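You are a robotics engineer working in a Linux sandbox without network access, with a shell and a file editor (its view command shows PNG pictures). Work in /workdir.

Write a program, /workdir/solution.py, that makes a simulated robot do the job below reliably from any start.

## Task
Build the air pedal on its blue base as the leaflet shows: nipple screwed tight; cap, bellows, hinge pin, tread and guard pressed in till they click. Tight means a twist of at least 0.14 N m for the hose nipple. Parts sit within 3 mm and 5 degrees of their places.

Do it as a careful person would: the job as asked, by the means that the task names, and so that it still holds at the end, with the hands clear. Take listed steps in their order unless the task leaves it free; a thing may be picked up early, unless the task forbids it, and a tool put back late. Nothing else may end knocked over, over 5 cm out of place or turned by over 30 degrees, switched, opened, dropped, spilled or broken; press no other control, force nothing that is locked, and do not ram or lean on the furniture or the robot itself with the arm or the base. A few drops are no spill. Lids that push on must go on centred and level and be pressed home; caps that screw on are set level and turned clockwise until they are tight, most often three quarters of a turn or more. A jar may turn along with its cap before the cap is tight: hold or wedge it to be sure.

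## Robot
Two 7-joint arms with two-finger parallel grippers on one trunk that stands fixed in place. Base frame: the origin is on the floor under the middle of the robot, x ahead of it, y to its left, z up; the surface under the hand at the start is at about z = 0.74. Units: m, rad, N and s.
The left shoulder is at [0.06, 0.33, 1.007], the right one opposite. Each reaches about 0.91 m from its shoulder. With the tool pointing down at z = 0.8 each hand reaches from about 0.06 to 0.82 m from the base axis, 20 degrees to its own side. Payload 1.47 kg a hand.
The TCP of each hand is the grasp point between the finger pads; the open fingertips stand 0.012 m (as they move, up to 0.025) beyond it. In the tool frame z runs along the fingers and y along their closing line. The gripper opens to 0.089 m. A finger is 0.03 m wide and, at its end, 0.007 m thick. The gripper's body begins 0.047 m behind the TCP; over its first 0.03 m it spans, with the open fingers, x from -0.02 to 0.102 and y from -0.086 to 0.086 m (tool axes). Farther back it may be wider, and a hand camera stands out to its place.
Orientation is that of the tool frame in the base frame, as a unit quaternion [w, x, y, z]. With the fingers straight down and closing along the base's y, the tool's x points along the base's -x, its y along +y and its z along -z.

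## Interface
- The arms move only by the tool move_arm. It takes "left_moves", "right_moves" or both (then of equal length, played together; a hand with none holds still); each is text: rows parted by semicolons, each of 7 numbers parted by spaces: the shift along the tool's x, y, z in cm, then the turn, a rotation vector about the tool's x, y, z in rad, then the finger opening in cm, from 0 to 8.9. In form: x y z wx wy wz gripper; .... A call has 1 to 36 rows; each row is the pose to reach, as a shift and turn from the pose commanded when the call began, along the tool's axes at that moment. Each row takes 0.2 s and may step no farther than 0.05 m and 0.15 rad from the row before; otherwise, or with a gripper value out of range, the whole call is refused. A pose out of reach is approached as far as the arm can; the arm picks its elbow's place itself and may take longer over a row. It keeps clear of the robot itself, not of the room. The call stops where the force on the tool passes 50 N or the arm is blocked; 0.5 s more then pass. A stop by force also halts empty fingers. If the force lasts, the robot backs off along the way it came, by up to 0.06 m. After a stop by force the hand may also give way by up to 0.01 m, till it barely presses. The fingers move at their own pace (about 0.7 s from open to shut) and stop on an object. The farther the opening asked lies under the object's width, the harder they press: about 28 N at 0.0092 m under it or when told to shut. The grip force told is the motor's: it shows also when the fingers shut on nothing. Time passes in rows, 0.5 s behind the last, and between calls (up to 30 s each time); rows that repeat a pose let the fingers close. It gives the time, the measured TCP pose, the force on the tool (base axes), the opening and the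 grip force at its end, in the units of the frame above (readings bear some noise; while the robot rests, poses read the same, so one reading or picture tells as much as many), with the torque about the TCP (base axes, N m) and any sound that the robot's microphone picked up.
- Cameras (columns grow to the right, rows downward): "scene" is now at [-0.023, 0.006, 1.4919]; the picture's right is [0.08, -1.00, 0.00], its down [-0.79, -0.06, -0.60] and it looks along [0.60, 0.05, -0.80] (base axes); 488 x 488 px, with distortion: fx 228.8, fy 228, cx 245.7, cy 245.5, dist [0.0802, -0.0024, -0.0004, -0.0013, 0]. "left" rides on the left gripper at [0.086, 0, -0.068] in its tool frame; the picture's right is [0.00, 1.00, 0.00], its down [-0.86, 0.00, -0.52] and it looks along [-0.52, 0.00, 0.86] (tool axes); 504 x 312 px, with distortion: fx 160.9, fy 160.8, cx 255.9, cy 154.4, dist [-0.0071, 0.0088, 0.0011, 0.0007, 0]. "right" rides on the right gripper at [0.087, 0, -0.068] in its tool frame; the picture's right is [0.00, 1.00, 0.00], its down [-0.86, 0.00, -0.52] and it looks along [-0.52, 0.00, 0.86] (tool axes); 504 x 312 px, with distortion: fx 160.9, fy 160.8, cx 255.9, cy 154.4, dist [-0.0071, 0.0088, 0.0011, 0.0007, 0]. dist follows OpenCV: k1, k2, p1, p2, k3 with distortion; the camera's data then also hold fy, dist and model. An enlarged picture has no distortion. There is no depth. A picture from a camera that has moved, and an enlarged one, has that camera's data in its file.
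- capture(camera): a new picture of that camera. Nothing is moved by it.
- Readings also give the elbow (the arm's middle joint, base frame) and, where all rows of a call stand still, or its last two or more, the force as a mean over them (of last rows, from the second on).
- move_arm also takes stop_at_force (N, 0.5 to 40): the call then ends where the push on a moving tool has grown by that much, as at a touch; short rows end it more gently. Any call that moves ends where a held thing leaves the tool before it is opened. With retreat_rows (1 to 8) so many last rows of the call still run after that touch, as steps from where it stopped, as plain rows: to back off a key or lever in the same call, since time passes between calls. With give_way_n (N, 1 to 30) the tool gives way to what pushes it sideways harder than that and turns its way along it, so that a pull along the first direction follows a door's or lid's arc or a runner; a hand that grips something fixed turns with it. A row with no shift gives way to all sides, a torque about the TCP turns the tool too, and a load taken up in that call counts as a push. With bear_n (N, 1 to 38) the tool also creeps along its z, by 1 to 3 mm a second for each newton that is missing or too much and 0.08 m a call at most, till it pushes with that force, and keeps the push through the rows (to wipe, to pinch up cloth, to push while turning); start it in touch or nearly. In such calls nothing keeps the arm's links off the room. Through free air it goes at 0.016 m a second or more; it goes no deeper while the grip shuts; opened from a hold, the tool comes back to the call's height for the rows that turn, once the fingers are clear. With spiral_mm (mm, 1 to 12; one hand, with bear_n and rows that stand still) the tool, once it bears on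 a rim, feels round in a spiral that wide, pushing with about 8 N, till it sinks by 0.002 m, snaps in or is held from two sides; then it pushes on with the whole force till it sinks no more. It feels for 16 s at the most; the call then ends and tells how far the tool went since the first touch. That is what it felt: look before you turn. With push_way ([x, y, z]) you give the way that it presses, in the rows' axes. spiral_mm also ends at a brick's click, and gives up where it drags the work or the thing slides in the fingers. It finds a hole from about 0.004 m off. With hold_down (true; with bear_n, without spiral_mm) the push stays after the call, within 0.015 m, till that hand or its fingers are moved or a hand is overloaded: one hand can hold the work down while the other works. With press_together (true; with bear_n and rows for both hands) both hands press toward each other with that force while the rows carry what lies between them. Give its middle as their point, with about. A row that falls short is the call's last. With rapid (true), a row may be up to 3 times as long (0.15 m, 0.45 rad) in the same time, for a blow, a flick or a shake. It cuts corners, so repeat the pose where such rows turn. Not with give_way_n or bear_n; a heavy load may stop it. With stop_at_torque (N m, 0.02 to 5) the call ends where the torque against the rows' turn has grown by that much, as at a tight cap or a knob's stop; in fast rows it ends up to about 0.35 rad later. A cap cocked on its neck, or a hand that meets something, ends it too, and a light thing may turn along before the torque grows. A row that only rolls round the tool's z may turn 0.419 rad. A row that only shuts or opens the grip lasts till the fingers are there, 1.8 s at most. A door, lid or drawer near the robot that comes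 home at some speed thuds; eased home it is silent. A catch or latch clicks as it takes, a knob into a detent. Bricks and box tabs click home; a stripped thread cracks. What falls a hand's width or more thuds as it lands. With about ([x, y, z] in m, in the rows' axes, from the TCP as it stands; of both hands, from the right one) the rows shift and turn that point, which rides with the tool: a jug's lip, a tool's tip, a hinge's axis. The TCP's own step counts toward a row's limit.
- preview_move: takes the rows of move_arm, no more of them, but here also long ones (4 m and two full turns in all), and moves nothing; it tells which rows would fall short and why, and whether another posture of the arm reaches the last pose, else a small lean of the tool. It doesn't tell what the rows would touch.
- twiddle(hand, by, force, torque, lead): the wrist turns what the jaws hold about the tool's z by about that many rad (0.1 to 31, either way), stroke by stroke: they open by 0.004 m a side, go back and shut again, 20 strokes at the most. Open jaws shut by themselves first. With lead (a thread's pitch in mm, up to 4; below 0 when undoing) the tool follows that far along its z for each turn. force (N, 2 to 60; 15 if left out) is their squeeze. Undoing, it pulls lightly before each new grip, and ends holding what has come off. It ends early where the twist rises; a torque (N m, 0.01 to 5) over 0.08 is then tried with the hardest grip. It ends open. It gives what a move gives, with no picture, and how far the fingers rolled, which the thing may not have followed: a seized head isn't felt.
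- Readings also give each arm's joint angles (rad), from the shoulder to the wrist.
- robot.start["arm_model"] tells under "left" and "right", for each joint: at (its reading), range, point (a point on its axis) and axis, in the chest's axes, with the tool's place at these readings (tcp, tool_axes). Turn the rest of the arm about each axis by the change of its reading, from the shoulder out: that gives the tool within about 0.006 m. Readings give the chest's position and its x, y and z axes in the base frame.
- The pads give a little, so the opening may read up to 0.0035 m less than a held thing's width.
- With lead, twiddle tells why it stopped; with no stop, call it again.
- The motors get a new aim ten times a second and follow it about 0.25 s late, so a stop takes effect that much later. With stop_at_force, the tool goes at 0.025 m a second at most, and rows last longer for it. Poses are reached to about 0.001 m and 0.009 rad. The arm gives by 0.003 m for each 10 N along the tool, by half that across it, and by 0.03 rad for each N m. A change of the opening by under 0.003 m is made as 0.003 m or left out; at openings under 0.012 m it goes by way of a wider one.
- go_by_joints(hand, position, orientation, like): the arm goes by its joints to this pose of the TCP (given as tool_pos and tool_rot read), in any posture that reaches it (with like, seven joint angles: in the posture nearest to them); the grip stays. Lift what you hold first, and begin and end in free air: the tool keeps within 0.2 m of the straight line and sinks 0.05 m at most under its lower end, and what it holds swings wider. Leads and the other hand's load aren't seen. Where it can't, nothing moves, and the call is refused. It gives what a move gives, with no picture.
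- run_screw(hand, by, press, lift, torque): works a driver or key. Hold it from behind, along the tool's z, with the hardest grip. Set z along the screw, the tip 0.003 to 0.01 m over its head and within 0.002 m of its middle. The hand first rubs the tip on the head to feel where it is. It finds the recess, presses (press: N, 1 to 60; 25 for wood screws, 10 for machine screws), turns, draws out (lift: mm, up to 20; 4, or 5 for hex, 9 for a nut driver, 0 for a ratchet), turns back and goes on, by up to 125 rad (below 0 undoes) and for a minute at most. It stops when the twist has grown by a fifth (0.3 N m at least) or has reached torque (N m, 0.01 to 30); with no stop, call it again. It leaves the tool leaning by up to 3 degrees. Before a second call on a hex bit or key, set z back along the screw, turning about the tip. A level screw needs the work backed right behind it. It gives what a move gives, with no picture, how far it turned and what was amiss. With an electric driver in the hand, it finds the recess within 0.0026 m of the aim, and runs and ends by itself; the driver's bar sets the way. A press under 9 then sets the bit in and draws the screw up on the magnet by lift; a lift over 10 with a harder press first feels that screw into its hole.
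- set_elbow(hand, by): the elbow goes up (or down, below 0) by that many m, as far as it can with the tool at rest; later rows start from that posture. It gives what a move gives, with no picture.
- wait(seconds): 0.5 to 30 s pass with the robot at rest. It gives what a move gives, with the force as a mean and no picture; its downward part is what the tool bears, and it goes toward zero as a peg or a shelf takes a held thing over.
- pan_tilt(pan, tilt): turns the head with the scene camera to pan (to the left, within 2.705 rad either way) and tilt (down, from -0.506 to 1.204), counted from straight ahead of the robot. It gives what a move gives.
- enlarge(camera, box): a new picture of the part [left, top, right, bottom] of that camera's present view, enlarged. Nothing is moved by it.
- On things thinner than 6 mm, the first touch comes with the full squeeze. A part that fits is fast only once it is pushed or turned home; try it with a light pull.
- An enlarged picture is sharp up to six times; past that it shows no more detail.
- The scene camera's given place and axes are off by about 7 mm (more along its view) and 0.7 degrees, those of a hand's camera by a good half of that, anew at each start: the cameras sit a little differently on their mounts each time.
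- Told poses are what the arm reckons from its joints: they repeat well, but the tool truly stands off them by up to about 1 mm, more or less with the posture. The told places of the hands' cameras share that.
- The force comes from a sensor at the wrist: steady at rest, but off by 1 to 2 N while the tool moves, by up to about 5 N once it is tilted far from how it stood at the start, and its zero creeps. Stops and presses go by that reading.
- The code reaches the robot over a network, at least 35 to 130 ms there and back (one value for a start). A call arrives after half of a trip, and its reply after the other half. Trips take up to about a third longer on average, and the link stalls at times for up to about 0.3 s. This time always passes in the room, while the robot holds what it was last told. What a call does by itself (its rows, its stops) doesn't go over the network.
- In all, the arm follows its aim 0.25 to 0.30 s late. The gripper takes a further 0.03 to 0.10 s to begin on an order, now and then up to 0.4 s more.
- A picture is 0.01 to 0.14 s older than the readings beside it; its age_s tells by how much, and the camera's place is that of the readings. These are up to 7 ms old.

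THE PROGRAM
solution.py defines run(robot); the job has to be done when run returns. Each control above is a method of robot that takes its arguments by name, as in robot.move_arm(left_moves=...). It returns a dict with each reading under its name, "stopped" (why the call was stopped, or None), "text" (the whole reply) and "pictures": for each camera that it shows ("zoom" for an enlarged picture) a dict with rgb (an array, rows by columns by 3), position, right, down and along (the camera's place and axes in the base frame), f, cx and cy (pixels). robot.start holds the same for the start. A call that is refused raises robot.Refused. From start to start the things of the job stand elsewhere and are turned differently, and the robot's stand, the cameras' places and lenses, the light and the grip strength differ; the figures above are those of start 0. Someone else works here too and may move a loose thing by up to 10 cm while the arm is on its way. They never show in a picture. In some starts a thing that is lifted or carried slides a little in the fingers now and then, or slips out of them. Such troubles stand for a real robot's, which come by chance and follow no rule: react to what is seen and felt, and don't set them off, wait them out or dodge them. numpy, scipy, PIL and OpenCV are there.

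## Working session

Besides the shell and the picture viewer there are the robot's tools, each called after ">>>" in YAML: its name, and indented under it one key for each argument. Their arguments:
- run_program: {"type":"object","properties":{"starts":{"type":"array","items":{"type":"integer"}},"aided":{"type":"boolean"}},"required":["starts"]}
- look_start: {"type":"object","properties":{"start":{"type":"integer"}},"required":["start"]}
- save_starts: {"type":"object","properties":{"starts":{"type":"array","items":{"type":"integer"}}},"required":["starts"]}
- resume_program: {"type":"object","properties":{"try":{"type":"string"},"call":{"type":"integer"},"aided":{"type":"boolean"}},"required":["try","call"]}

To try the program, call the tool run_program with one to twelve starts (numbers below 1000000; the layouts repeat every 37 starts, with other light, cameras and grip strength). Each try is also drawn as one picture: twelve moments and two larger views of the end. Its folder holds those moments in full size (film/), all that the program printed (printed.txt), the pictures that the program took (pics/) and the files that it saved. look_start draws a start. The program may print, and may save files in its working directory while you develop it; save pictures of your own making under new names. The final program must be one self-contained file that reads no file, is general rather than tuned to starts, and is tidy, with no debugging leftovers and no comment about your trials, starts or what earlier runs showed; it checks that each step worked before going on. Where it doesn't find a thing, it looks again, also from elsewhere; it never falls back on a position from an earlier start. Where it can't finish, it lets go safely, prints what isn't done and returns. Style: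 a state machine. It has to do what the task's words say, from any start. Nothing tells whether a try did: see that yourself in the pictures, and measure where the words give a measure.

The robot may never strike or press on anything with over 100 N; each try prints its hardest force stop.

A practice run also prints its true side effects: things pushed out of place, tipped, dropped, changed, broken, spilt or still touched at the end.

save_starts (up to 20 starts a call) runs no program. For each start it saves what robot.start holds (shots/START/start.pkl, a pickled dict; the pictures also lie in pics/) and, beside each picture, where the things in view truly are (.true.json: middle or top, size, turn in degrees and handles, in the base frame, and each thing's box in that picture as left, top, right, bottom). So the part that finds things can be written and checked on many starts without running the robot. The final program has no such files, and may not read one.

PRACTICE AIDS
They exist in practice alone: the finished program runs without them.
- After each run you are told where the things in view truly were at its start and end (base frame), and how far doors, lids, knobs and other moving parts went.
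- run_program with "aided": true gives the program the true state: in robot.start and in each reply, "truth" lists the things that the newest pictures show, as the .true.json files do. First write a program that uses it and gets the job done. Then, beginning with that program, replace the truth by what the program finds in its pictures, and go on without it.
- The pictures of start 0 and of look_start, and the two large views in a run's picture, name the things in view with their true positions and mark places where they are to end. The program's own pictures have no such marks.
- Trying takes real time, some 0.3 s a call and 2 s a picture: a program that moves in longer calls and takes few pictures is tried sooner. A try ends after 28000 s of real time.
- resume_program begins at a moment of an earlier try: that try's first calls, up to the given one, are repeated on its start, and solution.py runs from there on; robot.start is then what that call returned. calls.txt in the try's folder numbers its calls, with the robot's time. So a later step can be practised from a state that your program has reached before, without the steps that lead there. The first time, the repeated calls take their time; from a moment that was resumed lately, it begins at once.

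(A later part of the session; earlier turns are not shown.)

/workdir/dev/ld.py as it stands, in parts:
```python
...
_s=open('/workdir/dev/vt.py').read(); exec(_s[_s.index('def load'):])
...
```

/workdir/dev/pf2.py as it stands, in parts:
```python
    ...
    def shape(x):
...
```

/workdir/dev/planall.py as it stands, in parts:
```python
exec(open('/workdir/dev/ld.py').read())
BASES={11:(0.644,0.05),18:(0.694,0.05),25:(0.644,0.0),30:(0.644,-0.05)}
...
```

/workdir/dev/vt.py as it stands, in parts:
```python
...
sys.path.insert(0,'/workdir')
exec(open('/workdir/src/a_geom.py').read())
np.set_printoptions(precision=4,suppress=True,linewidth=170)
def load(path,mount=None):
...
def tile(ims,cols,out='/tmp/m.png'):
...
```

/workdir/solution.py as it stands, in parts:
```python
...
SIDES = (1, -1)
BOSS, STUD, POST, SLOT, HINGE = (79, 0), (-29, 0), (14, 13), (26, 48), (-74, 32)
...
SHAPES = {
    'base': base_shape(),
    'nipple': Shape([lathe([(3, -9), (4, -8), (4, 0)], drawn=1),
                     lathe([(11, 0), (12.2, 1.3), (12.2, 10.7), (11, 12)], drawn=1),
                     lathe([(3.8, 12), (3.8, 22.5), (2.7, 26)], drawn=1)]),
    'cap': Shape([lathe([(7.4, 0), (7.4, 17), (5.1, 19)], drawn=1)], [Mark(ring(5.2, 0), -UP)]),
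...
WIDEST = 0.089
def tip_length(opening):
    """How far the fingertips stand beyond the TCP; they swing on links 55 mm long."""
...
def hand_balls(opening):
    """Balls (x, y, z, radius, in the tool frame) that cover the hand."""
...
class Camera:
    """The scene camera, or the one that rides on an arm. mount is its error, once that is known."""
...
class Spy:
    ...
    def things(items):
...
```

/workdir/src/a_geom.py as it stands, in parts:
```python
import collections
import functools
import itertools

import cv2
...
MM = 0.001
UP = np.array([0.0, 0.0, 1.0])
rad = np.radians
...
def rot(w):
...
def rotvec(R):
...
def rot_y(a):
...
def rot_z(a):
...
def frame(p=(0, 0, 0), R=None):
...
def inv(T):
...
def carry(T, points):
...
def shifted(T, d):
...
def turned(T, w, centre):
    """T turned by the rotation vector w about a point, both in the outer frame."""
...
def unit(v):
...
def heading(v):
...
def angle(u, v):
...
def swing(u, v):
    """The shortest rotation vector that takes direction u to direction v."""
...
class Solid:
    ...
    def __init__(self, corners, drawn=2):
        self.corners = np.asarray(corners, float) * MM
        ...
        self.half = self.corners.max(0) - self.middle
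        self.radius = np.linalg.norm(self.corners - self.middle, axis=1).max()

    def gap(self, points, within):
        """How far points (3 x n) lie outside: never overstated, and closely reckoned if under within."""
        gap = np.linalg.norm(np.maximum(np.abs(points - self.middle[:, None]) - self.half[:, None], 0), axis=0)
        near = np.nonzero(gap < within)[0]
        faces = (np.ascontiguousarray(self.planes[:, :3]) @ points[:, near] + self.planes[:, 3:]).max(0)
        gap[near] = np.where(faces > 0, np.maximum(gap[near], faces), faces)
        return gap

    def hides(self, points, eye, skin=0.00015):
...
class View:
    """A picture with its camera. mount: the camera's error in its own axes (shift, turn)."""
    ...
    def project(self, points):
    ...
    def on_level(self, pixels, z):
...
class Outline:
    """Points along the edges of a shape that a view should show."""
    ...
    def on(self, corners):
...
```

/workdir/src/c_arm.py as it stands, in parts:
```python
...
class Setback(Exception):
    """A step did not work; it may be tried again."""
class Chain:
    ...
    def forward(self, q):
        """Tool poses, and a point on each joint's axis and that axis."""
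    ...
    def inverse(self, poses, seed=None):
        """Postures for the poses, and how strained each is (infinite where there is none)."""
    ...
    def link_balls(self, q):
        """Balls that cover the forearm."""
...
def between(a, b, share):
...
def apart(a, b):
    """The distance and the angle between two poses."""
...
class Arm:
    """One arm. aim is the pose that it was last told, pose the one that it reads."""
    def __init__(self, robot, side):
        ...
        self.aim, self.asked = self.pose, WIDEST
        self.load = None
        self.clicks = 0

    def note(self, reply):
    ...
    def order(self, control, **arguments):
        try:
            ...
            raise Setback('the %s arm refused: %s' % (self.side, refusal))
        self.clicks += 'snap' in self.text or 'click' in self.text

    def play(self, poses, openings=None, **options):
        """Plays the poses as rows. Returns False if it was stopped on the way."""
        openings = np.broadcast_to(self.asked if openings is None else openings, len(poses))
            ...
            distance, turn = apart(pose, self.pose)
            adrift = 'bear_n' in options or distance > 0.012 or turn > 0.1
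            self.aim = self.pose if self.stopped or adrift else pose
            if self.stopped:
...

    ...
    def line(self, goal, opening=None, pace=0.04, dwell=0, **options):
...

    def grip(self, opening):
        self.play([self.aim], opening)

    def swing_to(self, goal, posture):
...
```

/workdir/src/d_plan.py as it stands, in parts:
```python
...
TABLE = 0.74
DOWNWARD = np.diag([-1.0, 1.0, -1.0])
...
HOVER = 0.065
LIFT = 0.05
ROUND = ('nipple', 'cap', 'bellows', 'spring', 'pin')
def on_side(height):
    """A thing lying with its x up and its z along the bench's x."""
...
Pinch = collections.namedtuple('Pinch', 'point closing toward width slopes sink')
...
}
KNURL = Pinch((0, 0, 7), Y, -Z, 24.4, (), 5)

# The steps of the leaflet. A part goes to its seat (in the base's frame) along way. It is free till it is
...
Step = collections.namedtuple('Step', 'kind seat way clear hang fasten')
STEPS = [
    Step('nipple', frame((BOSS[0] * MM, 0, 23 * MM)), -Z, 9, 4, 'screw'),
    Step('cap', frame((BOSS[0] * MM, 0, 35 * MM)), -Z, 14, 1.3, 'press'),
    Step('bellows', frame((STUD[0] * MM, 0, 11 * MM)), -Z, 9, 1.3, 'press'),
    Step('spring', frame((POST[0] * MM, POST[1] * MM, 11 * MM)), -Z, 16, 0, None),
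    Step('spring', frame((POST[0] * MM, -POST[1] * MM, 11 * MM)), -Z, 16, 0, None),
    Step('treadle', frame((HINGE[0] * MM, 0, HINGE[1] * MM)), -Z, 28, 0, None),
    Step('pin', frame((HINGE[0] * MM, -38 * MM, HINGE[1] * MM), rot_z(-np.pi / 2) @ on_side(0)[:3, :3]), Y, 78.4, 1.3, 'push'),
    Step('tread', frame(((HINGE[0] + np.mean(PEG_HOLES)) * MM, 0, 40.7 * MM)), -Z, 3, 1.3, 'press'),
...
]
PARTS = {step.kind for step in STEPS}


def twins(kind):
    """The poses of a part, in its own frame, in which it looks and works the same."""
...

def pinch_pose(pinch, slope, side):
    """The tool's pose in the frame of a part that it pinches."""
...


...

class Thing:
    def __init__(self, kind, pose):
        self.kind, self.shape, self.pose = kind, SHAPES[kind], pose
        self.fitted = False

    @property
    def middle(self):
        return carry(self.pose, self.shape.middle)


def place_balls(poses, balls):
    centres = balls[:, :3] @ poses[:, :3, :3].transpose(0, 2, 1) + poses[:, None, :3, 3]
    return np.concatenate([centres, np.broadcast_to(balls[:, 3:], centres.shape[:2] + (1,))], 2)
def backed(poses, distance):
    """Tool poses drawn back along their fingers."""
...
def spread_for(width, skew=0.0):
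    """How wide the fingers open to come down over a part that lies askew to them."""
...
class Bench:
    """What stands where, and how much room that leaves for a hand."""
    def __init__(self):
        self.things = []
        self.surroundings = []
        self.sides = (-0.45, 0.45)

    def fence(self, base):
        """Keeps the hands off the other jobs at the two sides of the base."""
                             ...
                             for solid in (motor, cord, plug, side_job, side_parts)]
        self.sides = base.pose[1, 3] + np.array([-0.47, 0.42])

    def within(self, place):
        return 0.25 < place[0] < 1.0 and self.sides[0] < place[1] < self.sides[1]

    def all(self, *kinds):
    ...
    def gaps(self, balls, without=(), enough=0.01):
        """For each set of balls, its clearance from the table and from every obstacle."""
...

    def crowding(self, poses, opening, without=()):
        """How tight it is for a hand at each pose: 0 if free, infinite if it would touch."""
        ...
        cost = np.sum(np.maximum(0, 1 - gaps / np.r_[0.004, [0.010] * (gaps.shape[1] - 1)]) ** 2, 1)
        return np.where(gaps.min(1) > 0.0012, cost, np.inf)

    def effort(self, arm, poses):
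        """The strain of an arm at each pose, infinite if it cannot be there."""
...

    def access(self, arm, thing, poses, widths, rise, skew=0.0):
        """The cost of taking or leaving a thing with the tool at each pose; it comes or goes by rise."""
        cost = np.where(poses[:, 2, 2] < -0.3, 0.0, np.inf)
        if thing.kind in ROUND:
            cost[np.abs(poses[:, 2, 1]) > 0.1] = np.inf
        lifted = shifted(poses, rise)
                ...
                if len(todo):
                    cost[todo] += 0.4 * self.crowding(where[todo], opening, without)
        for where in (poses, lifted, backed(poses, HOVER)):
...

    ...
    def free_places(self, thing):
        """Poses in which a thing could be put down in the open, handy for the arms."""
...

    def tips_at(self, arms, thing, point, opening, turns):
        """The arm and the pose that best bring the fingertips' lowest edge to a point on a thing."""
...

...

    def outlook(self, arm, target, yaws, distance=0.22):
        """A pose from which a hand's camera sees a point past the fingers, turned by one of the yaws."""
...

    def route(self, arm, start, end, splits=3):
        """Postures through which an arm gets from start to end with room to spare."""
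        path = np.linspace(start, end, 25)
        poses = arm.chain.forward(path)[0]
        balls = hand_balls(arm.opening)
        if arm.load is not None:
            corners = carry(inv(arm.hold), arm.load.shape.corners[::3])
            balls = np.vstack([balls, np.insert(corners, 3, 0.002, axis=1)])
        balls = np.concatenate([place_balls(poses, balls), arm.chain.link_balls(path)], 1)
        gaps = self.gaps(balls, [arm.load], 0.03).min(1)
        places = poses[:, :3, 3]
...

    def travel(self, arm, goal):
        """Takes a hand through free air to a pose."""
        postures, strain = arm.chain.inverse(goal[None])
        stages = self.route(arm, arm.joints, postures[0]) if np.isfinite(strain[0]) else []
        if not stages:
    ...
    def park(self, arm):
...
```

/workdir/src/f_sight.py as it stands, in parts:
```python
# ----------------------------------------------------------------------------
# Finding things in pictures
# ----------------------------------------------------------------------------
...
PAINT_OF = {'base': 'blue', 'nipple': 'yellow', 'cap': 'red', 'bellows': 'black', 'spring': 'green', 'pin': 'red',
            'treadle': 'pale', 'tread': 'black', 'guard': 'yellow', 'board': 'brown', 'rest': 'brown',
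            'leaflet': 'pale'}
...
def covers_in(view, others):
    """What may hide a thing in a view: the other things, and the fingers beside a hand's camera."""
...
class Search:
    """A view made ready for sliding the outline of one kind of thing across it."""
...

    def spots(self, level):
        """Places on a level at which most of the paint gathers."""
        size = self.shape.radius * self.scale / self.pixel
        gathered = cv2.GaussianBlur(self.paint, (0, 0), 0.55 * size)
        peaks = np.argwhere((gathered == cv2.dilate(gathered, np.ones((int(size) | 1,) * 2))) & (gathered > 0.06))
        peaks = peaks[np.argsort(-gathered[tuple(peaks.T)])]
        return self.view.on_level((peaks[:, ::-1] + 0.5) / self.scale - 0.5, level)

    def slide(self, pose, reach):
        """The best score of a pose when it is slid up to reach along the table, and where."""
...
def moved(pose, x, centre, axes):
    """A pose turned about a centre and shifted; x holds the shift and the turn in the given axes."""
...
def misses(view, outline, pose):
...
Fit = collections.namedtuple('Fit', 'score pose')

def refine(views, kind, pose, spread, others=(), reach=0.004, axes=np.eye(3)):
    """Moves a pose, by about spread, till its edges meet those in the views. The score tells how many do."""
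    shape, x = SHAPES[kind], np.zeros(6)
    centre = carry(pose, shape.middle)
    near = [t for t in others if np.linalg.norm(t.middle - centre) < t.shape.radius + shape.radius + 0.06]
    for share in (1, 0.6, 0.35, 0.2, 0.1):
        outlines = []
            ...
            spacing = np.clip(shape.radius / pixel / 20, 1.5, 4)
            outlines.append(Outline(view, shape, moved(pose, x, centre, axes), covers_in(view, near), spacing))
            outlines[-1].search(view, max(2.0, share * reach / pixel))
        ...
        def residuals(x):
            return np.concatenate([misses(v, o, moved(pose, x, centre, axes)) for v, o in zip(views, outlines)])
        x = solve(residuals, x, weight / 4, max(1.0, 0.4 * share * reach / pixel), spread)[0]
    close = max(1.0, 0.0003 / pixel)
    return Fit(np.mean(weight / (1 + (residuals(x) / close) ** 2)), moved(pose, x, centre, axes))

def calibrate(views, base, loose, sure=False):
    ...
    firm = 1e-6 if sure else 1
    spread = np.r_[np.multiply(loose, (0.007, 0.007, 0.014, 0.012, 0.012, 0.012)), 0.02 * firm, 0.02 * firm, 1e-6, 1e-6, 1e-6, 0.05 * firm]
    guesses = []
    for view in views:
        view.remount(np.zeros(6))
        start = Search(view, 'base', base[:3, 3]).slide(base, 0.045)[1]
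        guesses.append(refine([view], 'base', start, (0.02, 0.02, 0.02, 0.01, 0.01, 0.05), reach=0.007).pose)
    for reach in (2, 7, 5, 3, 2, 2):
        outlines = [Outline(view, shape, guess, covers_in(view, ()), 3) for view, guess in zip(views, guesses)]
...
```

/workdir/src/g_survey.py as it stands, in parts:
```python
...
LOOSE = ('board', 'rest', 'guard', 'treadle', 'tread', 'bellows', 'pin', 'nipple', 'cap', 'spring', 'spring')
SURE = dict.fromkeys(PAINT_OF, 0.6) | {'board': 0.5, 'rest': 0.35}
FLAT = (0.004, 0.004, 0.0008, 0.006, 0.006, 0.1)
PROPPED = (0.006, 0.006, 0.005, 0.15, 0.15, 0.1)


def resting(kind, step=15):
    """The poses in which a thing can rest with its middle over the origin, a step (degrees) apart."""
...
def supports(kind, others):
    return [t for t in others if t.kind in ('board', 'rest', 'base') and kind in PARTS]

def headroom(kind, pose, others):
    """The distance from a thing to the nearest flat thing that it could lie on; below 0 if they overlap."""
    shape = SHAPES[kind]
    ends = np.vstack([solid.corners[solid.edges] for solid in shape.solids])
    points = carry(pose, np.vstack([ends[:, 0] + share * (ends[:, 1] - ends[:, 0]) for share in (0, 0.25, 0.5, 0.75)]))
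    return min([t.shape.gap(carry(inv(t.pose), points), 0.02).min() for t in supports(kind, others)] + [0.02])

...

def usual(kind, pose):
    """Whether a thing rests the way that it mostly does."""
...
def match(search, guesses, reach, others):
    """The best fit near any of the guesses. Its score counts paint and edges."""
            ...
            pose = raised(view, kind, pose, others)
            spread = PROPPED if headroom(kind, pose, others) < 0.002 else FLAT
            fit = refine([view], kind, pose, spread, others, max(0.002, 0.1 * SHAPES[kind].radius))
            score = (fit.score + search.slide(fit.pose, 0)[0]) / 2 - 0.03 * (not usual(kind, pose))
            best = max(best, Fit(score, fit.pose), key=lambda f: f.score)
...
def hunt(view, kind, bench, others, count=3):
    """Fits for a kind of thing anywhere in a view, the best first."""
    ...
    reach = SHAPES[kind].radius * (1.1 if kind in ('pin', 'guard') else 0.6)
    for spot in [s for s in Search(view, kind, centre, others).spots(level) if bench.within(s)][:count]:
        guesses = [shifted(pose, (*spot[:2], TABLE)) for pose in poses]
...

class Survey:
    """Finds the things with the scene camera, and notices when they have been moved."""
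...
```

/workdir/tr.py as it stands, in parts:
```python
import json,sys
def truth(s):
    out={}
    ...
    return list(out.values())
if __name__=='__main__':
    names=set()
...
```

```bash
cd /workdir; python3 - <<'E'
def edit(path,pairs):
    s=open(path).read()
    for a,b in pairs:
        assert s.count(a)==1,(path,s.count(a),a)
        s=s.replace(a,b)
    open(path,'w').write(s)

edit('src/c_arm.py',[
("""        self.load = None
        self.clicks = 0
""","""        self.load, self.hold = None, None
        self.clicks = 0
"""),
("""            adrift = 'bear_n' in options or distance > 0.012 or turn > 0.1
""","""            adrift = distance > 0.012 + 0.001 * np.linalg.norm(self.force) or turn > 0.15
"""),
("""        self.clicks += 'snap' in self.text or 'click' in self.text
""","""        self.clicks += 'snap' in self.text or 'click' in self.text
        if self.load:
            self.load.pose = self.pose @ inv(self.hold)
"""),
("""    def grip(self, opening):
        self.play([self.aim], opening)
""",'''    def steer(self, goal, **options):
        """A line that allows for how far the arm stands off its aim."""
        return self.line(goal @ inv(self.pose) @ self.aim, **options)

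    def grip(self, opening):
        self.play([self.aim], opening)

    def holding(self):
        return self.opening > self.asked + 0.0007

    def push(self, way, depth, limit, step=0.002, backstop=None):
        """Feels forward, giving way to the sides, till a click, the depth or the force limit. Returns the force.

        The backstop is another arm that leans back against the push so as to stay where it is."""
        zero, start, clicks = self.force, self.pose[:3, 3], self.clicks
        post = backstop.pose[:3, 3] if backstop else None
        force, aside = 0.0, np.zeros(3)
        for _ in range(70):
            left = depth - (self.pose[:3, 3] - start) @ way
            if left < 0.0003 or force >= limit or self.clicks > clicks:
                break
            if not self.play([shifted(self.aim, way * min(step, left + 0.001) + 0.00015 * aside)]):
                break
            force = (zero - self.force) @ way
            aside = self.force - zero + force * way
            if backstop and force > 5:
                heard = backstop.clicks
                backstop.play([shifted(backstop.aim, np.clip(post - backstop.pose[:3, 3], -0.003, 0.003) * 0.7)])
                self.clicks += backstop.clicks - heard
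        return force

    def ease(self):
        """Takes the force off the tool without moving it away."""
        self.line(frame(self.pose[:3, 3], self.aim[:3, :3]), pace=0.01)

    def twist(self, centre):
        """The torque that the tool feels about an upright line through a point."""
        return self.torque[2] + np.cross(self.pose[:3, 3] - centre, self.force)[2]
"""'''[:-3]),
])

s=open('src/d_plan.py').read()
a=s.index("    def tips_at("); b=s.index("    def outlook(")
s=s[:a]+'''    def drop_off(self, arm, places, rise):
        """Of the places for the thing that an arm holds, the one that suits its hold best; None if none does."""
        thing = arm.load
        places = (np.array(places)[:, None] @ twins(thing.kind)).reshape(-1, 4, 4)
        widths = np.full(len(places), max(arm.opening, 0.003))
        cost = self.access(arm, thing, places @ arm.hold, widths, rise, least=-0.0005)
        return places[cost.argmin()] if np.isfinite(cost.min()) else None

    def tips_at(self, arms, thing, point, way, opening):
        """The arm and the pose that best bring the fingertips to a point on a thing, to push it along way."""
        if abs(way[2]) > 0.5:
            yaws, leans = rad(np.arange(0, 360, 20)), rad([0, 15, -15, 30, -30, 42, -42])
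            turns = [rot_z(yaw) @ rot_y(lean) @ DOWNWARD for yaw in yaws for lean in leans]
        else:
            turns = [rot(lean * np.cross(way, UP)) @ rot_z(heading(way) + yaw) @ DOWNWARD
                     for lean in rad([20, 12, 30]) for yaw in (0, np.pi)]
        edges = [(14.5 * MM * np.sign(np.round(R[:, 0] @ way, 3)), 0, tip_length(opening)) for R in turns]
        poses = np.array([frame(point - R @ edge, R) for R, edge in zip(turns, edges)])
        cost = 3 * (1 + poses[:, 2, 2]) + self.crowding(poses, opening, [thing])
        cost += self.crowding(shifted(poses, 0.03 * UP - 0.012 * way), opening)
        found = []
        for rank, arm in enumerate(arms):
            total = cost + 0.3 * rank + 0.5 * sum(self.effort(arm, shifted(poses, dz * UP)) for dz in (-0.005, 0.042))
            found.append((total.min(), rank, arm, poses[total.argmin()]))
        if not np.isfinite(min(found)[0]):
            raise Setback('no fingertip can get to the ' + thing.kind)
        return min(found)[2:]

    def stroke(self, arms, thing, seat):
        """The arm, the first pose and the angle of the clockwise stroke that best turns a part on its seat."""
        yaws, found = rad(np.arange(180, -180, -10)), []
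        for (rank, arm), slope in itertools.product(enumerate(arms), (0, 12, -12, 24, -24, 36, -36, 46, -46)):
            hold = pinch_pose(KNURL, rad(slope), 1)
            poses = np.array([seat @ frame(R=rot_z(yaw)) @ hold for yaw in yaws])
            postures = arm.chain.inverse(poses)[0]
            cost = self.effort(arm, poses) + self.effort(arm, backed(poses, 0.05))
            cost += self.crowding(poses, KNURL_OPEN, [thing, self.base])
            cost[~np.isfinite(self.crowding(poses, KNURL_OPEN, [thing]))] = np.inf
            cost[np.abs(postures - np.roll(postures, 1, 0)).max(1) > 0.6] = np.inf
            for first, count in itertools.product(range(36), range(6, 17)):
                run = np.arange(first, first + count) % 36
                found.append((cost[run].mean() / 2 + cost[run].max() / 4 + 16 / count + abs(slope) / 60 + 0.2 * rank,
                              len(found), arm, poses[first], rad(10) * (count - 1)))
        if not np.isfinite(min(found)[0]):
            raise Setback('no hand can turn the ' + thing.kind)
        return min(found)[2:]

'''+s[b:]
open('src/d_plan.py','w').write(s)
edit('src/d_plan.py',[
("KNURL = Pinch((0, 0, 7), Y, -Z, 24.4, (), 5)\n","KNURL, KNURL_OPEN = Pinch((0, 0, 8), Y, -Z, 24.4, (), 5), 0.036\nSQUEEZE = collections.defaultdict(lambda: 0.012, bellows=0.007, spring=0.007)\n"),
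("""def pinch_pose(""",'''def like(kind, pose, model):
    """Of the poses in which a part looks the same as at pose, the one that is turned least from the model."""
    alike = pose @ twins(kind)
    pose = alike[np.einsum('nij,ij->n', alike[:, :3, :3], model[:3, :3]).argmax()]
    if kind in ROUND:
        return frame(pose[:3, 3], rot(swing(model[:3, 2], pose[:3, 2])) @ model[:3, :3])
    return pose


def pinch_pose('''),
("""class Thing:
    def __init__(self, kind, pose):
        self.kind, self.shape, self.pose = kind, SHAPES[kind], pose
        self.fitted = False
""",'''class Thing:
    """fitted: it sits on the base. glimpse: how it showed in the wide picture in which it was found."""

    def __init__(self, kind, pose):
        self.kind, self.shape, self.pose = kind, SHAPES[kind], pose
        self.fitted = False
        self.glimpse = None

    @property
    def corners(self):
        return carry(self.pose, self.shape.corners)
'''),
("""        self.things = []
        self.surroundings = []
""","""        self.things = []
        self.base = None
        self.surroundings = []
"""),
("""        self.sides = base.pose[1, 3] + np.array([-0.47, 0.42])

    def within(self, place):
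        return 0.25 < place[0] < 1.0 and self.sides[0] < place[1] < self.sides[1]
""","""        self.sides = base.pose[1, 3] + np.array([-0.47, 0.41])

    def move_base(self, pose):
        motion = pose @ inv(self.base.pose)
        for thing in self.things:
            if thing.fitted or thing is self.base:
                thing.pose = motion @ thing.pose

    def within(self, places):
        x, y = places[..., 0], places[..., 1]
        return (x > 0.25) & (x < 1.0) & (y > self.sides[0]) & (y < self.sides[1])

    def besides(self, *things):
        return [thing for thing in self.things if thing not in things]
"""),
("""    def crowding(self, poses, opening, without=()):""","""    def crowding(self, poses, opening, without=(), least=0.0012):"""),
("np.where(gaps.min(1) > 0.0012, cost, np.inf)","np.where(gaps.min(1) > least, cost, np.inf)"),
("def access(self, arm, thing, poses, widths, rise, skew=0.0):","def access(self, arm, thing, poses, widths, rise, skew=0.0, least=0.0012):"),
("self.crowding(where[todo], opening, without)","self.crowding(where[todo], opening, without, least)"),
("""        if thing.kind in ROUND:
            cost[np.abs(poses[:, 2, 1]) > 0.1] = np.inf""","""        if thing.kind in ROUND:
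            cost[np.abs(poses[:, 2, 1]) > 0.3] = np.inf"""),
("""    def route(self, arm, start, end, splits=3):
        \"\"\"Postures through which an arm gets from start to end with room to spare.\"\"\"
        path = np.linspace(start, end, 25)
        poses = arm.chain.forward(path)[0]
        balls = hand_balls(arm.opening)
        if arm.load is not None:
            corners = carry(inv(arm.hold), arm.load.shape.corners[::3])
            balls = np.vstack([balls, np.insert(corners, 3, 0.002, axis=1)])
        balls = np.concatenate([place_balls(poses, balls), arm.chain.link_balls(path)], 1)
""","""    def bulk(self, arm, poses):
        \"\"\"Balls that cover a hand and its load at each pose.\"\"\"
        balls = hand_balls(arm.opening)
        if arm.load:
            balls = np.vstack([balls, np.insert(carry(inv(arm.hold), arm.load.shape.rim), 3, 0.001, axis=1)])
        return place_balls(poses, balls)

    def stand_off(self, arm):
        \"\"\"Takes a hand that is close to something into free air, the way that has most room.\"\"\"
        for _ in range(3):
            if self.gaps(self.bulk(arm, arm.pose[None]), [arm.load], 0.03).min() > 0.012:
                return
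            homeward = unit((arm.chain.points[0] - arm.pose[:3, 3]) * [1, 1, 0])
            merits, ways = [], [UP, -arm.pose[:3, 2], unit(UP + homeward)]
            for way in ways:
                poses = np.array([shifted(arm.pose, way * distance) for distance in (0.008, 0.016, 0.028, 0.04)])
                reachable = np.isfinite(arm.chain.inverse(poses[-1:], arm.joints)[1][0])
                merits.append(np.minimum(self.gaps(self.bulk(arm, poses), [arm.load], 0.03).min(1), 0.012).sum() + reachable)
            arm.line(shifted(arm.aim, 0.04 * ways[np.argmax(merits)]), pace=0.01)

    def route(self, arm, start, end, splits=3):
        \"\"\"Postures through which an arm gets from start to end with room to spare.\"\"\"
        path = np.linspace(start, end, 25)
        poses = arm.chain.forward(path)[0]
        balls = np.concatenate([self.bulk(arm, poses), arm.chain.link_balls(path)], 1)
"""),
("""        postures, strain = arm.chain.inverse(goal[None])
        stages""","""        self.stand_off(arm)
        postures, strain = arm.chain.inverse(goal[None])
        stages"""),
])
edit('src/a_geom.py',[
("""        self.radius = np.linalg.norm(self.corners - self.middle, axis=1).max()

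    def gap(self, points, within=np.inf):""",'''        self.radius = np.linalg.norm(self.corners - self.middle, axis=1).max()

    @functools.cached_property
    def rim(self):
        """Points along the edges, some 5 mm apart."""
        ends = np.vstack([solid.corners[solid.edges] for solid in self.solids])
        points = np.vstack([np.linspace(a, b, int(np.linalg.norm(b - a) / 0.005) + 2) for a, b in ends])
        return points[np.unique(np.round(points / 0.004), axis=0, return_index=True)[1]]

    def gap(self, points, within=np.inf):'''),
])
edit('src/f_sight.py',[
('''    def spots(self, level):
        """Places on a level at which most of the paint gathers."""
        size = self.shape.radius * self.scale / self.pixel
        gathered = cv2.GaussianBlur(self.paint, (0, 0), 0.55 * size)
        peaks = np.argwhere((gathered == cv2.dilate(gathered, np.ones((int(size) | 1,) * 2))) & (gathered > 0.06))
        peaks = peaks[np.argsort(-gathered[tuple(peaks.T)])]
        return self.view.on_level((peaks[:, ::-1] + 0.5) / self.scale - 0.5, level)
''','''    def spots(self, level, allowed):
        """The allowed places on a level at which most of the paint gathers."""
        size = self.shape.radius * self.scale / self.pixel
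        places = self.view.on_level((np.indices(self.paint.shape)[::-1].transpose(1, 2, 0) + 0.5) / self.scale - 0.5, level)
        gathered = cv2.GaussianBlur(self.paint * allowed(places), (0, 0), 0.55 * size)
        peaks = (gathered == cv2.dilate(gathered, np.ones((int(size) | 1,) * 2))) & (gathered > 0.06)
        return places[peaks][np.argsort(-gathered[peaks])]
'''),
("reach=0.004, axes=np.eye(3)):","reach=0.004, axes=np.eye(3), pivot=None):"),
("""    centre = carry(pose, shape.middle)
    near = [t""","""    centre = carry(pose, shape.middle)
    pivot = centre if pivot is None else pivot
    near = [t"""),
("Outline(view, shape, moved(pose, x, centre, axes)","Outline(view, shape, moved(pose, x, pivot, axes)"),
("misses(v, o, moved(pose, x, centre, axes))","misses(v, o, moved(pose, x, pivot, axes))"),
("** 2)), moved(pose, x, centre, axes))","** 2)), moved(pose, x, pivot, axes))"),
("""        start = Search(view, 'base', base[:3, 3]).slide(base, 0.045)[1]
        guesses.append(refine([view], 'base', start, (0.02, 0.02, 0.02, 0.01, 0.01, 0.05), reach=0.007).pose)
""","""        search = Search(view, 'base', base[:3, 3])
        starts = [search.slide(turned(base, yaw * UP, base[:3, 3]), 0.045)[1] for yaw in (0, 0.04, -0.04)]
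        fits = [refine([view], 'base', start, (0.02, 0.02, far, 0.01, 0.01, 0.05), reach=0.006)
                for start in starts for far in (0.02, 0.002)]
        guesses.append(max(fits, key=lambda fit: fit.score).pose)
"""),
("""    spread = np.r_[np.multiply(loose, (0.007, 0.007, 0.014, 0.012, 0.012, 0.012)), 0.02 * firm, 0.02 * firm, 1e-6, 1e-6, 1e-6, 0.05 * firm]
""","""    spread = np.r_[np.multiply(loose, (0.007, 0.007, 0.014, 0.012, 0.012, 0.012)),
                   0.02 * firm, 0.02 * firm, 1e-6, 1e-6, 1e-6, 0.05 * firm]
"""),
])
s=open('src/g_survey.py').read()
s=s[:s.index('class Survey:')]
open('src/g_survey.py','w').write(s+'''def seek(view, kind, pose, reach, others):
    """The best fit, however the thing may rest, within reach of where it was at pose."""
    middle = carry(pose, SHAPES[kind].middle)
    level = TABLE + carry(resting(kind)[0], SHAPES[kind].middle)[2]
    spot = view.on_level(view.project(middle), level)
    guesses = [pose] + [shifted(guess, (*spot[:2], TABLE)) for guess in resting(kind)]
    return match(Search(view, kind, middle, others), guesses, reach, others)


def find(camera, view, kind, bench):
    """Looks closely at the likely places in a view, till one shows a thing that is not known yet."""
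    for rough in hunt(view, kind, bench, bench.things):
        close = camera.look(carry(rough.pose, SHAPES[kind].corners), 0.025)
        fit = seek(close, kind, rough.pose, 0.012 + 0.2 * SHAPES[kind].radius, bench.things)
        if fit.score > SURE[kind]:
            bench.things.append(Thing(kind, fit.pose))
            return bench.things[-1]
    return None


def fix_base(view, bench, reach=0.03):
    """Brings the base's pose, and with it all that is fitted, into line with a view."""
    base, others = bench.base, bench.besides(bench.base)
    level = frame((*base.pose[:2, 3], TABLE), rot_z(heading(base.pose[:3, 0])))
    fit = refine([view], 'base', level, FLAT, others)
    if fit.score < 0.6:
        search = Search(view, 'base', base.middle)
        for yaw in (0, 0.1, -0.1):
            start = search.slide(turned(level, yaw * UP, base.middle), reach)[1]
            bench.move_base(start)
            fit = max(fit, refine([view], 'base', start, FLAT, others), key=lambda f: f.score)
    bench.move_base(fit.pose if fit.score > 0.4 else level)
    if fit.score <= 0.4:
        raise Setback('the base is not where it was')


def fix_load(view, arm, bench):
    """Measures how a hand holds its load, which may have slid or swung between the pads."""
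    thing, axes = arm.load, arm.pose[:3, :3]
    pads = carry(arm.pose, (0, 0, tip_length(arm.opening) - 0.008))

    def fitted(slide, swung):
        start = moved(arm.pose @ inv(arm.hold), np.array([0, 0, slide, 0, swung, 0]), pads, axes)
        return refine([view], thing.kind, start, IN_HAND, bench.besides(thing), 0.003, axes, pads)
    fit = fitted(0, 0)
    if fit.score < 0.6:
        others = [fitted(slide, swung) for slide in (0, 0.004, -0.004, 0.008) for swung in (0, 0.2, -0.2, 0.45, -0.45)]
        fit = max([Fit(fit.score + 0.03, fit.pose)] + others, key=lambda f: f.score)
    if fit.score < 0.35:
        raise Setback('the %s does not show between the fingers' % thing.kind)
    thing.pose = like(thing.kind, fit.pose, thing.pose)
    arm.hold = inv(thing.pose) @ arm.pose


class Survey:
    """Finds the things with the scene camera, and notices when they have been moved."""

    def __init__(self, camera, bench):
        self.camera, self.bench = camera, bench

    def wide(self):
        return self.camera.look([(x, y, TABLE) for x in (0.33, 1.0) for y in self.bench.sides], 0)

    def landmarks(self):
        """Starts afresh with the base and the leaflet behind it."""
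        bench = self.bench
        bench.things = []
        view = self.wide()
        bench.base = find(self.camera, view, 'base', bench)
        if not bench.base:
            raise Setback('the base is not in sight')
        bench.fence(bench.base)
        guesses = [frame(bench.base.pose[:3, 3] + (0.17, -0.03, 0), rot_z(yaw)) for yaw in rad([-4, 0, 4])]
        leaflet = match(Search(view, 'leaflet', guesses[0][:3, 3]), guesses, 0.16, ())
        if leaflet.score > 0:
            bench.things.append(Thing('leaflet', leaflet.pose))

    def glimpse(self, view, thing):
        return Fit(*Search(view, thing.kind, thing.middle).slide(thing.pose, 0.012))

    def unmoved(self, view, thing):
        if not thing.glimpse:
            return False
        now, then = self.glimpse(view, thing), thing.glimpse
        return now.score > 0.75 * then.score and apart(now.pose, then.pose)[0] < 0.004

    def follow_base(self):
        bench = self.bench
        try:
            fix_base(self.camera.look(bench.base.corners, 0.03), bench)
        except Setback:
            fix_base(self.camera.look(bench.base.corners, 0.12), bench, 0.13)
            fix_base(self.camera.look(bench.base.corners, 0.03), bench)

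    def update(self, held):
        """Forgets the loose things that have moved, and looks for all that are missing."""
        bench = self.bench
        self.follow_base()
        view = self.wide()
        loose = [t for t in bench.all(*LOOSE) if not t.fitted and t not in held]
        bench.things = bench.besides(*[t for t in loose if not self.unmoved(view, t)])
        for k, kind in enumerate(LOOSE):
            if len(bench.all(kind)) < LOOSE[:k + 1].count(kind):
                thing = find(self.camera, view, kind, bench)
                if thing:
                    thing.glimpse = self.glimpse(view, thing)
''')
edit('src/g_survey.py',[
("SURE = dict.fromkeys(PAINT_OF, 0.6) | {'board': 0.5, 'rest': 0.35}\n","SURE = dict.fromkeys(PAINT_OF, 0.5) | {'rest': 0.33}\n\n# How far a pose may be off, in shift and in turn: flat on the table, on something else, between the pads.\n"),
("PROPPED = (0.006, 0.006, 0.005, 0.15, 0.15, 0.1)\n","PROPPED = (0.006, 0.006, 0.005, 0.15, 0.15, 0.1)\nIN_HAND = (0.002, 0.0005, 0.002, 0.015, 0.1, 0.015)\n"),
("""    shape = SHAPES[kind]
    ends = np.vstack([solid.corners[solid.edges] for solid in shape.solids])
    points = carry(pose, np.vstack([ends[:, 0] + share * (ends[:, 1] - ends[:, 0]) for share in (0, 0.25, 0.5, 0.75)]))
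""","""    points = carry(pose, SHAPES[kind].rim)
"""),
("""def usual(""","""def leeway(kind, pose, others):
    return PROPPED if kind == 'pin' or headroom(kind, pose, others) < 0.002 else FLAT


def usual("""),
("""            spread = PROPPED if headroom(kind, pose, others) < 0.002 else FLAT
            fit = refine([view], kind, pose, spread, others, max(0.002, 0.1 * SHAPES[kind].radius))
""","""            fit = refine([view], kind, pose, leeway(kind, pose, others), others, max(0.002, 0.1 * SHAPES[kind].radius))
"""),
("for spot in [s for s in Search(view, kind, centre, others).spots(level) if bench.within(s)][:count]:","for spot in Search(view, kind, centre, others).spots(level, bench.within)[:count]:"),
])
E
cat > src/h_job.py <<'E'


# ----------------------------------------------------------------------------
# The job, as a state machine
# ----------------------------------------------------------------------------

State = enum.Enum('State', 'ORIENT SURVEY SEARCH TAKE PUT_DOWN SEAT FASTEN CONFIRM RECOVER FINISH GIVE_UP END')

SETBACKS_PER_STEP = 10
TIGHT, TIGHT_ENOUGH = 0.23, 0.18
FIRM_PUSH = 36
TIP_OPENING = {'cap': 0.0, 'pin': 0.0}


class Job:
    """Each state is a method that returns the next state, or raises Setback."""

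    def __init__(self, robot):
        self.robot, self.bench = robot, Bench()
        self.arms = self.left, self.right = Arm(robot, 'left'), Arm(robot, 'right')
        self.eyes = {arm: Camera(robot, arm.side, robot.start['pictures'][arm.side], arm) for arm in self.arms}
        self.survey = None
        self.done = 0
        self.begin_step()

    def begin_step(self):
        self.part, self.arm, self.stopover = None, self.left, None
        self.setbacks = self.seatings = self.fastenings = self.moves = 0
        self.fastened = False
        self.clicks = self.left.clicks + self.right.clicks

    def run(self):
        state = State.ORIENT
        while state is not State.END:
            try:
                state = getattr(self, state.name.lower() + '_state')()
            except Setback as setback:
                print('%s: %s' % (state.name, setback))
                self.setbacks += 1
                state = State.RECOVER if self.setbacks <= SETBACKS_PER_STEP else State.GIVE_UP

    # What the step at hand asks for

    @property
    def step(self):
        return STEPS[self.done]

    @property
    def way(self):
        return rot_z(heading(self.bench.base.pose[:3, 0])) @ self.step.way

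    @property
    def rise(self):
        return -self.way * (self.step.clear + (5 if self.step.kind == 'pin' else 35)) * MM

    def seat(self, short=0.0):
        """Where the part goes, or that pose some mm short of it. The tread goes where the treadle's holes are."""
        ground = self.bench.base.pose
        if self.step.kind == 'tread':
            ground = self.bench.all('treadle')[0].pose @ inv(SEAT_OF['treadle'])
        return shifted(ground @ self.step.seat, -self.way * short * MM)

    def short_of_seat(self):
        """How far (mm) the part still has to go."""
        return (like(self.part.kind, self.seat(), self.part.pose) - self.part.pose)[:3, 3] @ self.way / MM

    def clicked(self):
        return self.left.clicks + self.right.clicks > self.clicks

    def loose_parts(self):
        return [thing for thing in self.bench.all(self.step.kind) if not thing.fitted]

    # Small skills

    def bring(self, arm, pose, opening=None):
        """Takes one arm to a pose and lets it come to rest; the other one keeps out of the way."""
        self.bench.park(self.right if arm is self.left else self.left)
        self.arm = arm
        self.bench.travel(arm, pose)
        arm.play([arm.aim] * 2, opening)

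    def look(self, *points, margin=0.02):
        return self.eyes[self.arm].look(np.vstack(points), margin)

    def check_load(self):
        if not self.arm.holding():
            raise Setback('the %s has slipped out' % self.part.kind)

    def let_go(self):
        arm = self.arm
        wide = spread_for(arm.opening)
        arm.load = None
        arm.grip(wide)
        arm.line(backed(arm.aim, HOVER), pace=0.015, dwell=2)

    def brace(self):
        """Stands the left fingers behind the far lug, one on each side of where the pin comes out."""
        bench, way = self.bench, self.way
        point = carry(bench.base.pose, np.array([HINGE[0], 37, HINGE[1] - 4]) * MM)
        arm, pose = bench.tips_at([self.left], bench.base, point, -way, 0.013)
        arm.grip(0.013)
        bench.travel(arm, shifted(pose, 0.04 * UP + 0.02 * way))
        if not (arm.line(shifted(pose, 0.006 * way), pace=0.005, stop_at_force=6) and arm.line(pose, pace=0.003, dwell=1)):
            raise Setback('something is in the way behind the lug')
        return arm

    def unbrace(self):
        self.left.line(shifted(self.left.pose, 0.012 * self.way), pace=0.01)
        self.bench.park(self.left)

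    def press(self):
        """Presses the part along its way with the fingertips till it clicks."""
        bench, part, way = self.bench, self.part, self.way
        braced, opening = part.kind == 'pin', TIP_OPENING.get(part.kind, 0.013)
        arms = [self.right] if braced else sorted(self.arms, key=lambda arm: arm is not self.arm)

        def spot():
            return carry(self.seat(self.step.hang + 4), (0, 0, part.shape.corners[:, 2].max()))
        arm, pose = bench.tips_at(arms, part, spot(), way, opening)
        planned = spot()
        arm.grip(opening)
        self.bring(arm, shifted(pose, 0.025 * UP - 0.01 * way))
        fix_base(self.look(part.corners, margin=0.04), bench)
        if not arm.steer(shifted(pose, spot() - planned), pace=0.005, dwell=1, stop_at_force=6):
            raise Setback('the %s stands higher than it should' % part.kind)
        backstop = self.brace() if braced else None
        start = arm.aim
        arm.push(way, 0.03, FIRM_PUSH, 0.0025, backstop)
        self.relax(arm, backstop)
        arm.line(shifted(start, 0.025 * UP - 0.01 * way), pace=0.015, dwell=2)
        return self.clicked()

    def relax(self, arm, backstop):
        """Ends a push; against a backstop both hands give up their share of it by turns."""
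        if backstop:
            arm.line(between(arm.aim, arm.pose, 0.5), pace=0.01)
            backstop.ease()
        arm.ease()
        if backstop:
            self.unbrace()

    def screw(self):
        """Turns the part clockwise, stroke by stroke, till the wrist reads that it is tight."""
        bench, part = self.bench, self.part
        arm, first, sweep = bench.stroke(sorted(self.arms, key=lambda arm: arm is not self.arm), part, self.seat())
        hold = inv(self.seat()) @ first
        arm.grip(KNURL_OPEN)
        self.bring(arm, backed(first, 0.05))
        fix_base(self.look(part.corners, margin=0.04), bench)
        centre, first = self.seat()[:3, 3], self.seat() @ hold
        shut = KNURL.width * MM - SQUEEZE[part.kind]

        def at(turn):
            return shifted(turned(first, -turn * UP, centre), -0.0003 * turn * UP)

        def regrip():
            turn = -rotvec(arm.aim[:3, :3] @ first[:3, :3].T)[2]
            back = [at(t) for t in np.linspace(turn, 0, int(abs(turn) / 0.14) + 2)]
            arm.play([arm.aim] + back + [first], [KNURL_OPEN] * (len(back) + 1) + [shut])
            if abs(arm.opening - KNURL.width * MM) > 0.003:
                raise Setback('the fingers have missed the knurl')

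        def tighten():
            regrip()
            slack = arm.twist(centre)
            for turn in rad(np.arange(3, 46, 3)):
                arm.play([at(turn)] * 2)
                if arm.twist(centre) - slack > TIGHT:
                    break
            loaded = arm.twist(centre)
            arm.play([arm.aim] * 3, KNURL_OPEN)
            return loaded - arm.twist(centre)

        if not arm.steer(first, pace=0.005, dwell=1, stop_at_force=6):
            raise Setback('the fingers cannot get round the knurl')
        first, tight = arm.aim, False
        for _ in range(int(7 * 2 * np.pi / sweep)):
            regrip()
            free = arm.play([at(t) for t in np.linspace(0, sweep, int(sweep / 0.13) + 2)[1:]], stop_at_torque=0.12)
            tight = not free and tighten() > TIGHT_ENOUGH
            if tight:
                break
        arm.grip(KNURL_OPEN)
        arm.line(backed(arm.aim, 0.05), pace=0.015, dwell=2)
        return tight

    # The states

    def orient_state(self):
        """Finds the base, and learns from it how each camera sits on its mount."""
        bench = self.bench
        self.survey = None
        for arm in self.arms:
            bench.park(arm)
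        self.robot.pan_tilt(pan=(0, 0.15, -0.15)[self.setbacks % 3], tilt=0.85)
        survey = Survey(Camera(self.robot, 'scene', self.robot.capture(camera='scene')['pictures']['scene']), bench)
        survey.landmarks()
        for arm, side in zip(self.arms, SIDES):
            views = []
            for yaw in (20, 110, 200):
                self.bring(arm, bench.outlook(arm, bench.base.middle, side * rad([yaw, yaw + 15])))
                views.append(self.look(bench.base.corners))
            self.eyes[arm].mount, fit = calibrate(views, bench.base.pose, 0.55)
            if fit.score < 0.5:
                raise Setback('the views of the base do not agree')
            bench.move_base(fit.pose)
            bench.park(arm)
        survey.camera.mount, fit = calibrate([survey.camera.look(bench.base.corners, 0.04)], bench.base.pose, 1, True)
        if fit.score < 0.5:
            raise Setback('the scene camera does not agree with the hands')
        survey.landmarks()
        self.survey, self.setbacks = survey, 0
        return State.SURVEY

    def survey_state(self):
        """Looks over the bench, and decides how to go on."""
        for arm in self.arms:
            self.bench.park(arm)
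        if self.done == len(STEPS):
            return State.FINISH
        self.survey.update([self.arm.load])
        if self.arm.load:
            return State.PUT_DOWN if self.stopover is not None or self.seatings >= 3 else State.SEAT
        if self.part and self.part.fitted:
            return State.CONFIRM
        return State.TAKE if self.loose_parts() else State.SEARCH

    def search_state(self):
        """Looks for the part from above with the hands' cameras."""
        bench = self.bench
        for (arm, side), x, y in itertools.product(zip(self.arms, SIDES), (0.72, 0.48), (0.08, 0.28)):
            spot = np.array([x, bench.base.pose[1, 3] + side * y, TABLE])
            try:
                self.bring(arm, bench.outlook(arm, spot, side * rad([20, 65, 110, 155]), 0.3), WIDEST)
            except Setback:
                continue
            if find(self.eyes[arm], self.look(spot, margin=0.17), self.step.kind, bench):
                return State.TAKE
        raise Setback('the %s is nowhere in sight' % self.step.kind)

    def choose(self):
        """The loose part that is easiest to fit, and the plan for it."""
        placing = [self.right] if self.step.kind == 'pin' else self.arms
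        found, trouble = [], Setback('the %s is gone' % self.step.kind)
        for thing in self.loose_parts():
            try:
                found.append((thing, self.bench.plan(self.arms, thing, self.seat(self.step.hang), self.rise, placing)))
            except Setback as setback:
                trouble = setback
        if not found:
            raise trouble
        return min(found, key=lambda pair: pair[1].cost)

    def take_state(self):
        """Hovers over the part, measures it twice on the way down, grips and lifts it."""
        bench = self.bench
        self.moves += 1
        if self.moves > 14:
            return State.GIVE_UP
        part, plan = self.choose()
        self.part, arm, others = part, plan.arm, bench.besides(part)
        offset, planned = inv(part.pose) @ plan.tool, part.pose
        part.glimpse = None
        arm.grip(spread_for(plan.width, plan.skew))
        self.bring(arm, backed(plan.tool, HOVER))

        views = [self.look(part.corners, margin=0.025)]
        fit = seek(views[0], part.kind, part.pose, 0.02, others)
        if fit.score < SURE[part.kind]:
            raise Setback('the %s is not where it was' % part.kind)
        part.pose = like(part.kind, fit.pose, planned)
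        if apart(part.pose, planned)[1] > 0.6 or not bench.allows(arm, part, part.pose @ offset, plan):
            return State.TAKE
        if not arm.line(backed(part.pose @ offset, 0.03), pace=0.01, dwell=2, stop_at_force=6):
            raise Setback('something is in the way to the ' + part.kind)
        views.append(self.look(part.corners, margin=0.01))
        spread = leeway(part.kind, part.pose, others)
        if refine(views[1:], part.kind, part.pose, spread, others, 0.002).score < 0.6 * SURE[part.kind]:
            raise Setback('the %s has been moved' % part.kind)
        part.pose = like(part.kind, refine(views, part.kind, part.pose, spread, others, 0.002).pose, planned)

        tool = part.pose @ offset
        arm.steer(backed(tool, 0.026))
        if not arm.steer(tool, pace=0.003, dwell=1, stop_at_force=5):
            if apart(arm.pose, tool)[0] > 0.004:
                arm.line(backed(arm.aim, 0.04), pace=0.015)
                raise Setback('the fingers met something short of the ' + part.kind)
            arm.line(shifted(arm.aim, 0.0015 * UP))
        arm.grip(max(0.0, plan.width - SQUEEZE[part.kind]))
        if not arm.holding() or not -0.0075 < arm.opening - plan.width < 0.003:
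            self.let_go()
            raise Setback('the fingers have missed the ' + part.kind)
        arm.load, arm.hold = part, plan.hold @ inv(tool) @ arm.pose
        self.stopover, self.seatings = plan.stopover, 0
        arm.line(shifted(arm.aim, LIFT * UP), pace=0.015, dwell=1)
        self.check_load()
        return State.SEAT if plan.stopover is None else State.PUT_DOWN

    def put_down_state(self):
        """Lays the part down in the open, to take it with another hold."""
        bench, arm, part = self.bench, self.arm, self.part
        place = None if self.stopover is None else bench.drop_off(arm, [self.stopover], LIFT * UP)
        if place is None:
            place = bench.drop_off(arm, bench.free_places(part), LIFT * UP)
        if place is None:
            raise Setback('there is no place to put down the ' + part.kind)
        self.bring(arm, shifted(place, LIFT * UP) @ arm.hold)
        self.check_load()
        with contextlib.suppress(Setback):
            fix_load(self.look(part.corners, margin=0.012), arm, bench)
        arm.line(shifted(place, 0.005 * UP) @ arm.hold, pace=0.005, dwell=1, stop_at_force=5)
        arm.push(-UP, 0.015, 2.5)
        arm.ease()
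        self.let_go()
        part.pose, self.stopover = place, None
        return State.TAKE

    def align(self, place):
        """Measures the base and the held part in one picture, and returns the seat as it is found."""
        bench, part = self.bench, self.part
        self.check_load()
        view = self.look(part.corners, carry(place, part.shape.corners), margin=0.03)
        fix_load(view, self.arm, bench)
        fix_base(view, bench)
        if part.kind == 'tread':
            treadle = bench.all('treadle')[0]
            fit = refine([view], 'treadle', bench.base.pose @ SEAT_OF['treadle'], HINGED, bench.besides(treadle), 0.003)
            treadle.pose = fit.pose
        return like(part.kind, self.seat(), place)

    def seat_state(self):
        """Carries the part over its seat, lines it up by eye, and feels it in."""
        bench, arm, part, step = self.bench, self.arm, self.part, self.step
        self.seatings += 1
        place = bench.drop_off(arm, [self.seat(step.hang)], self.rise)
        if place is None:
            return State.PUT_DOWN
        self.bring(arm, shifted(place, self.rise + 0.04 * UP * (part.kind == 'pin')) @ arm.hold)
        place = self.align(place)
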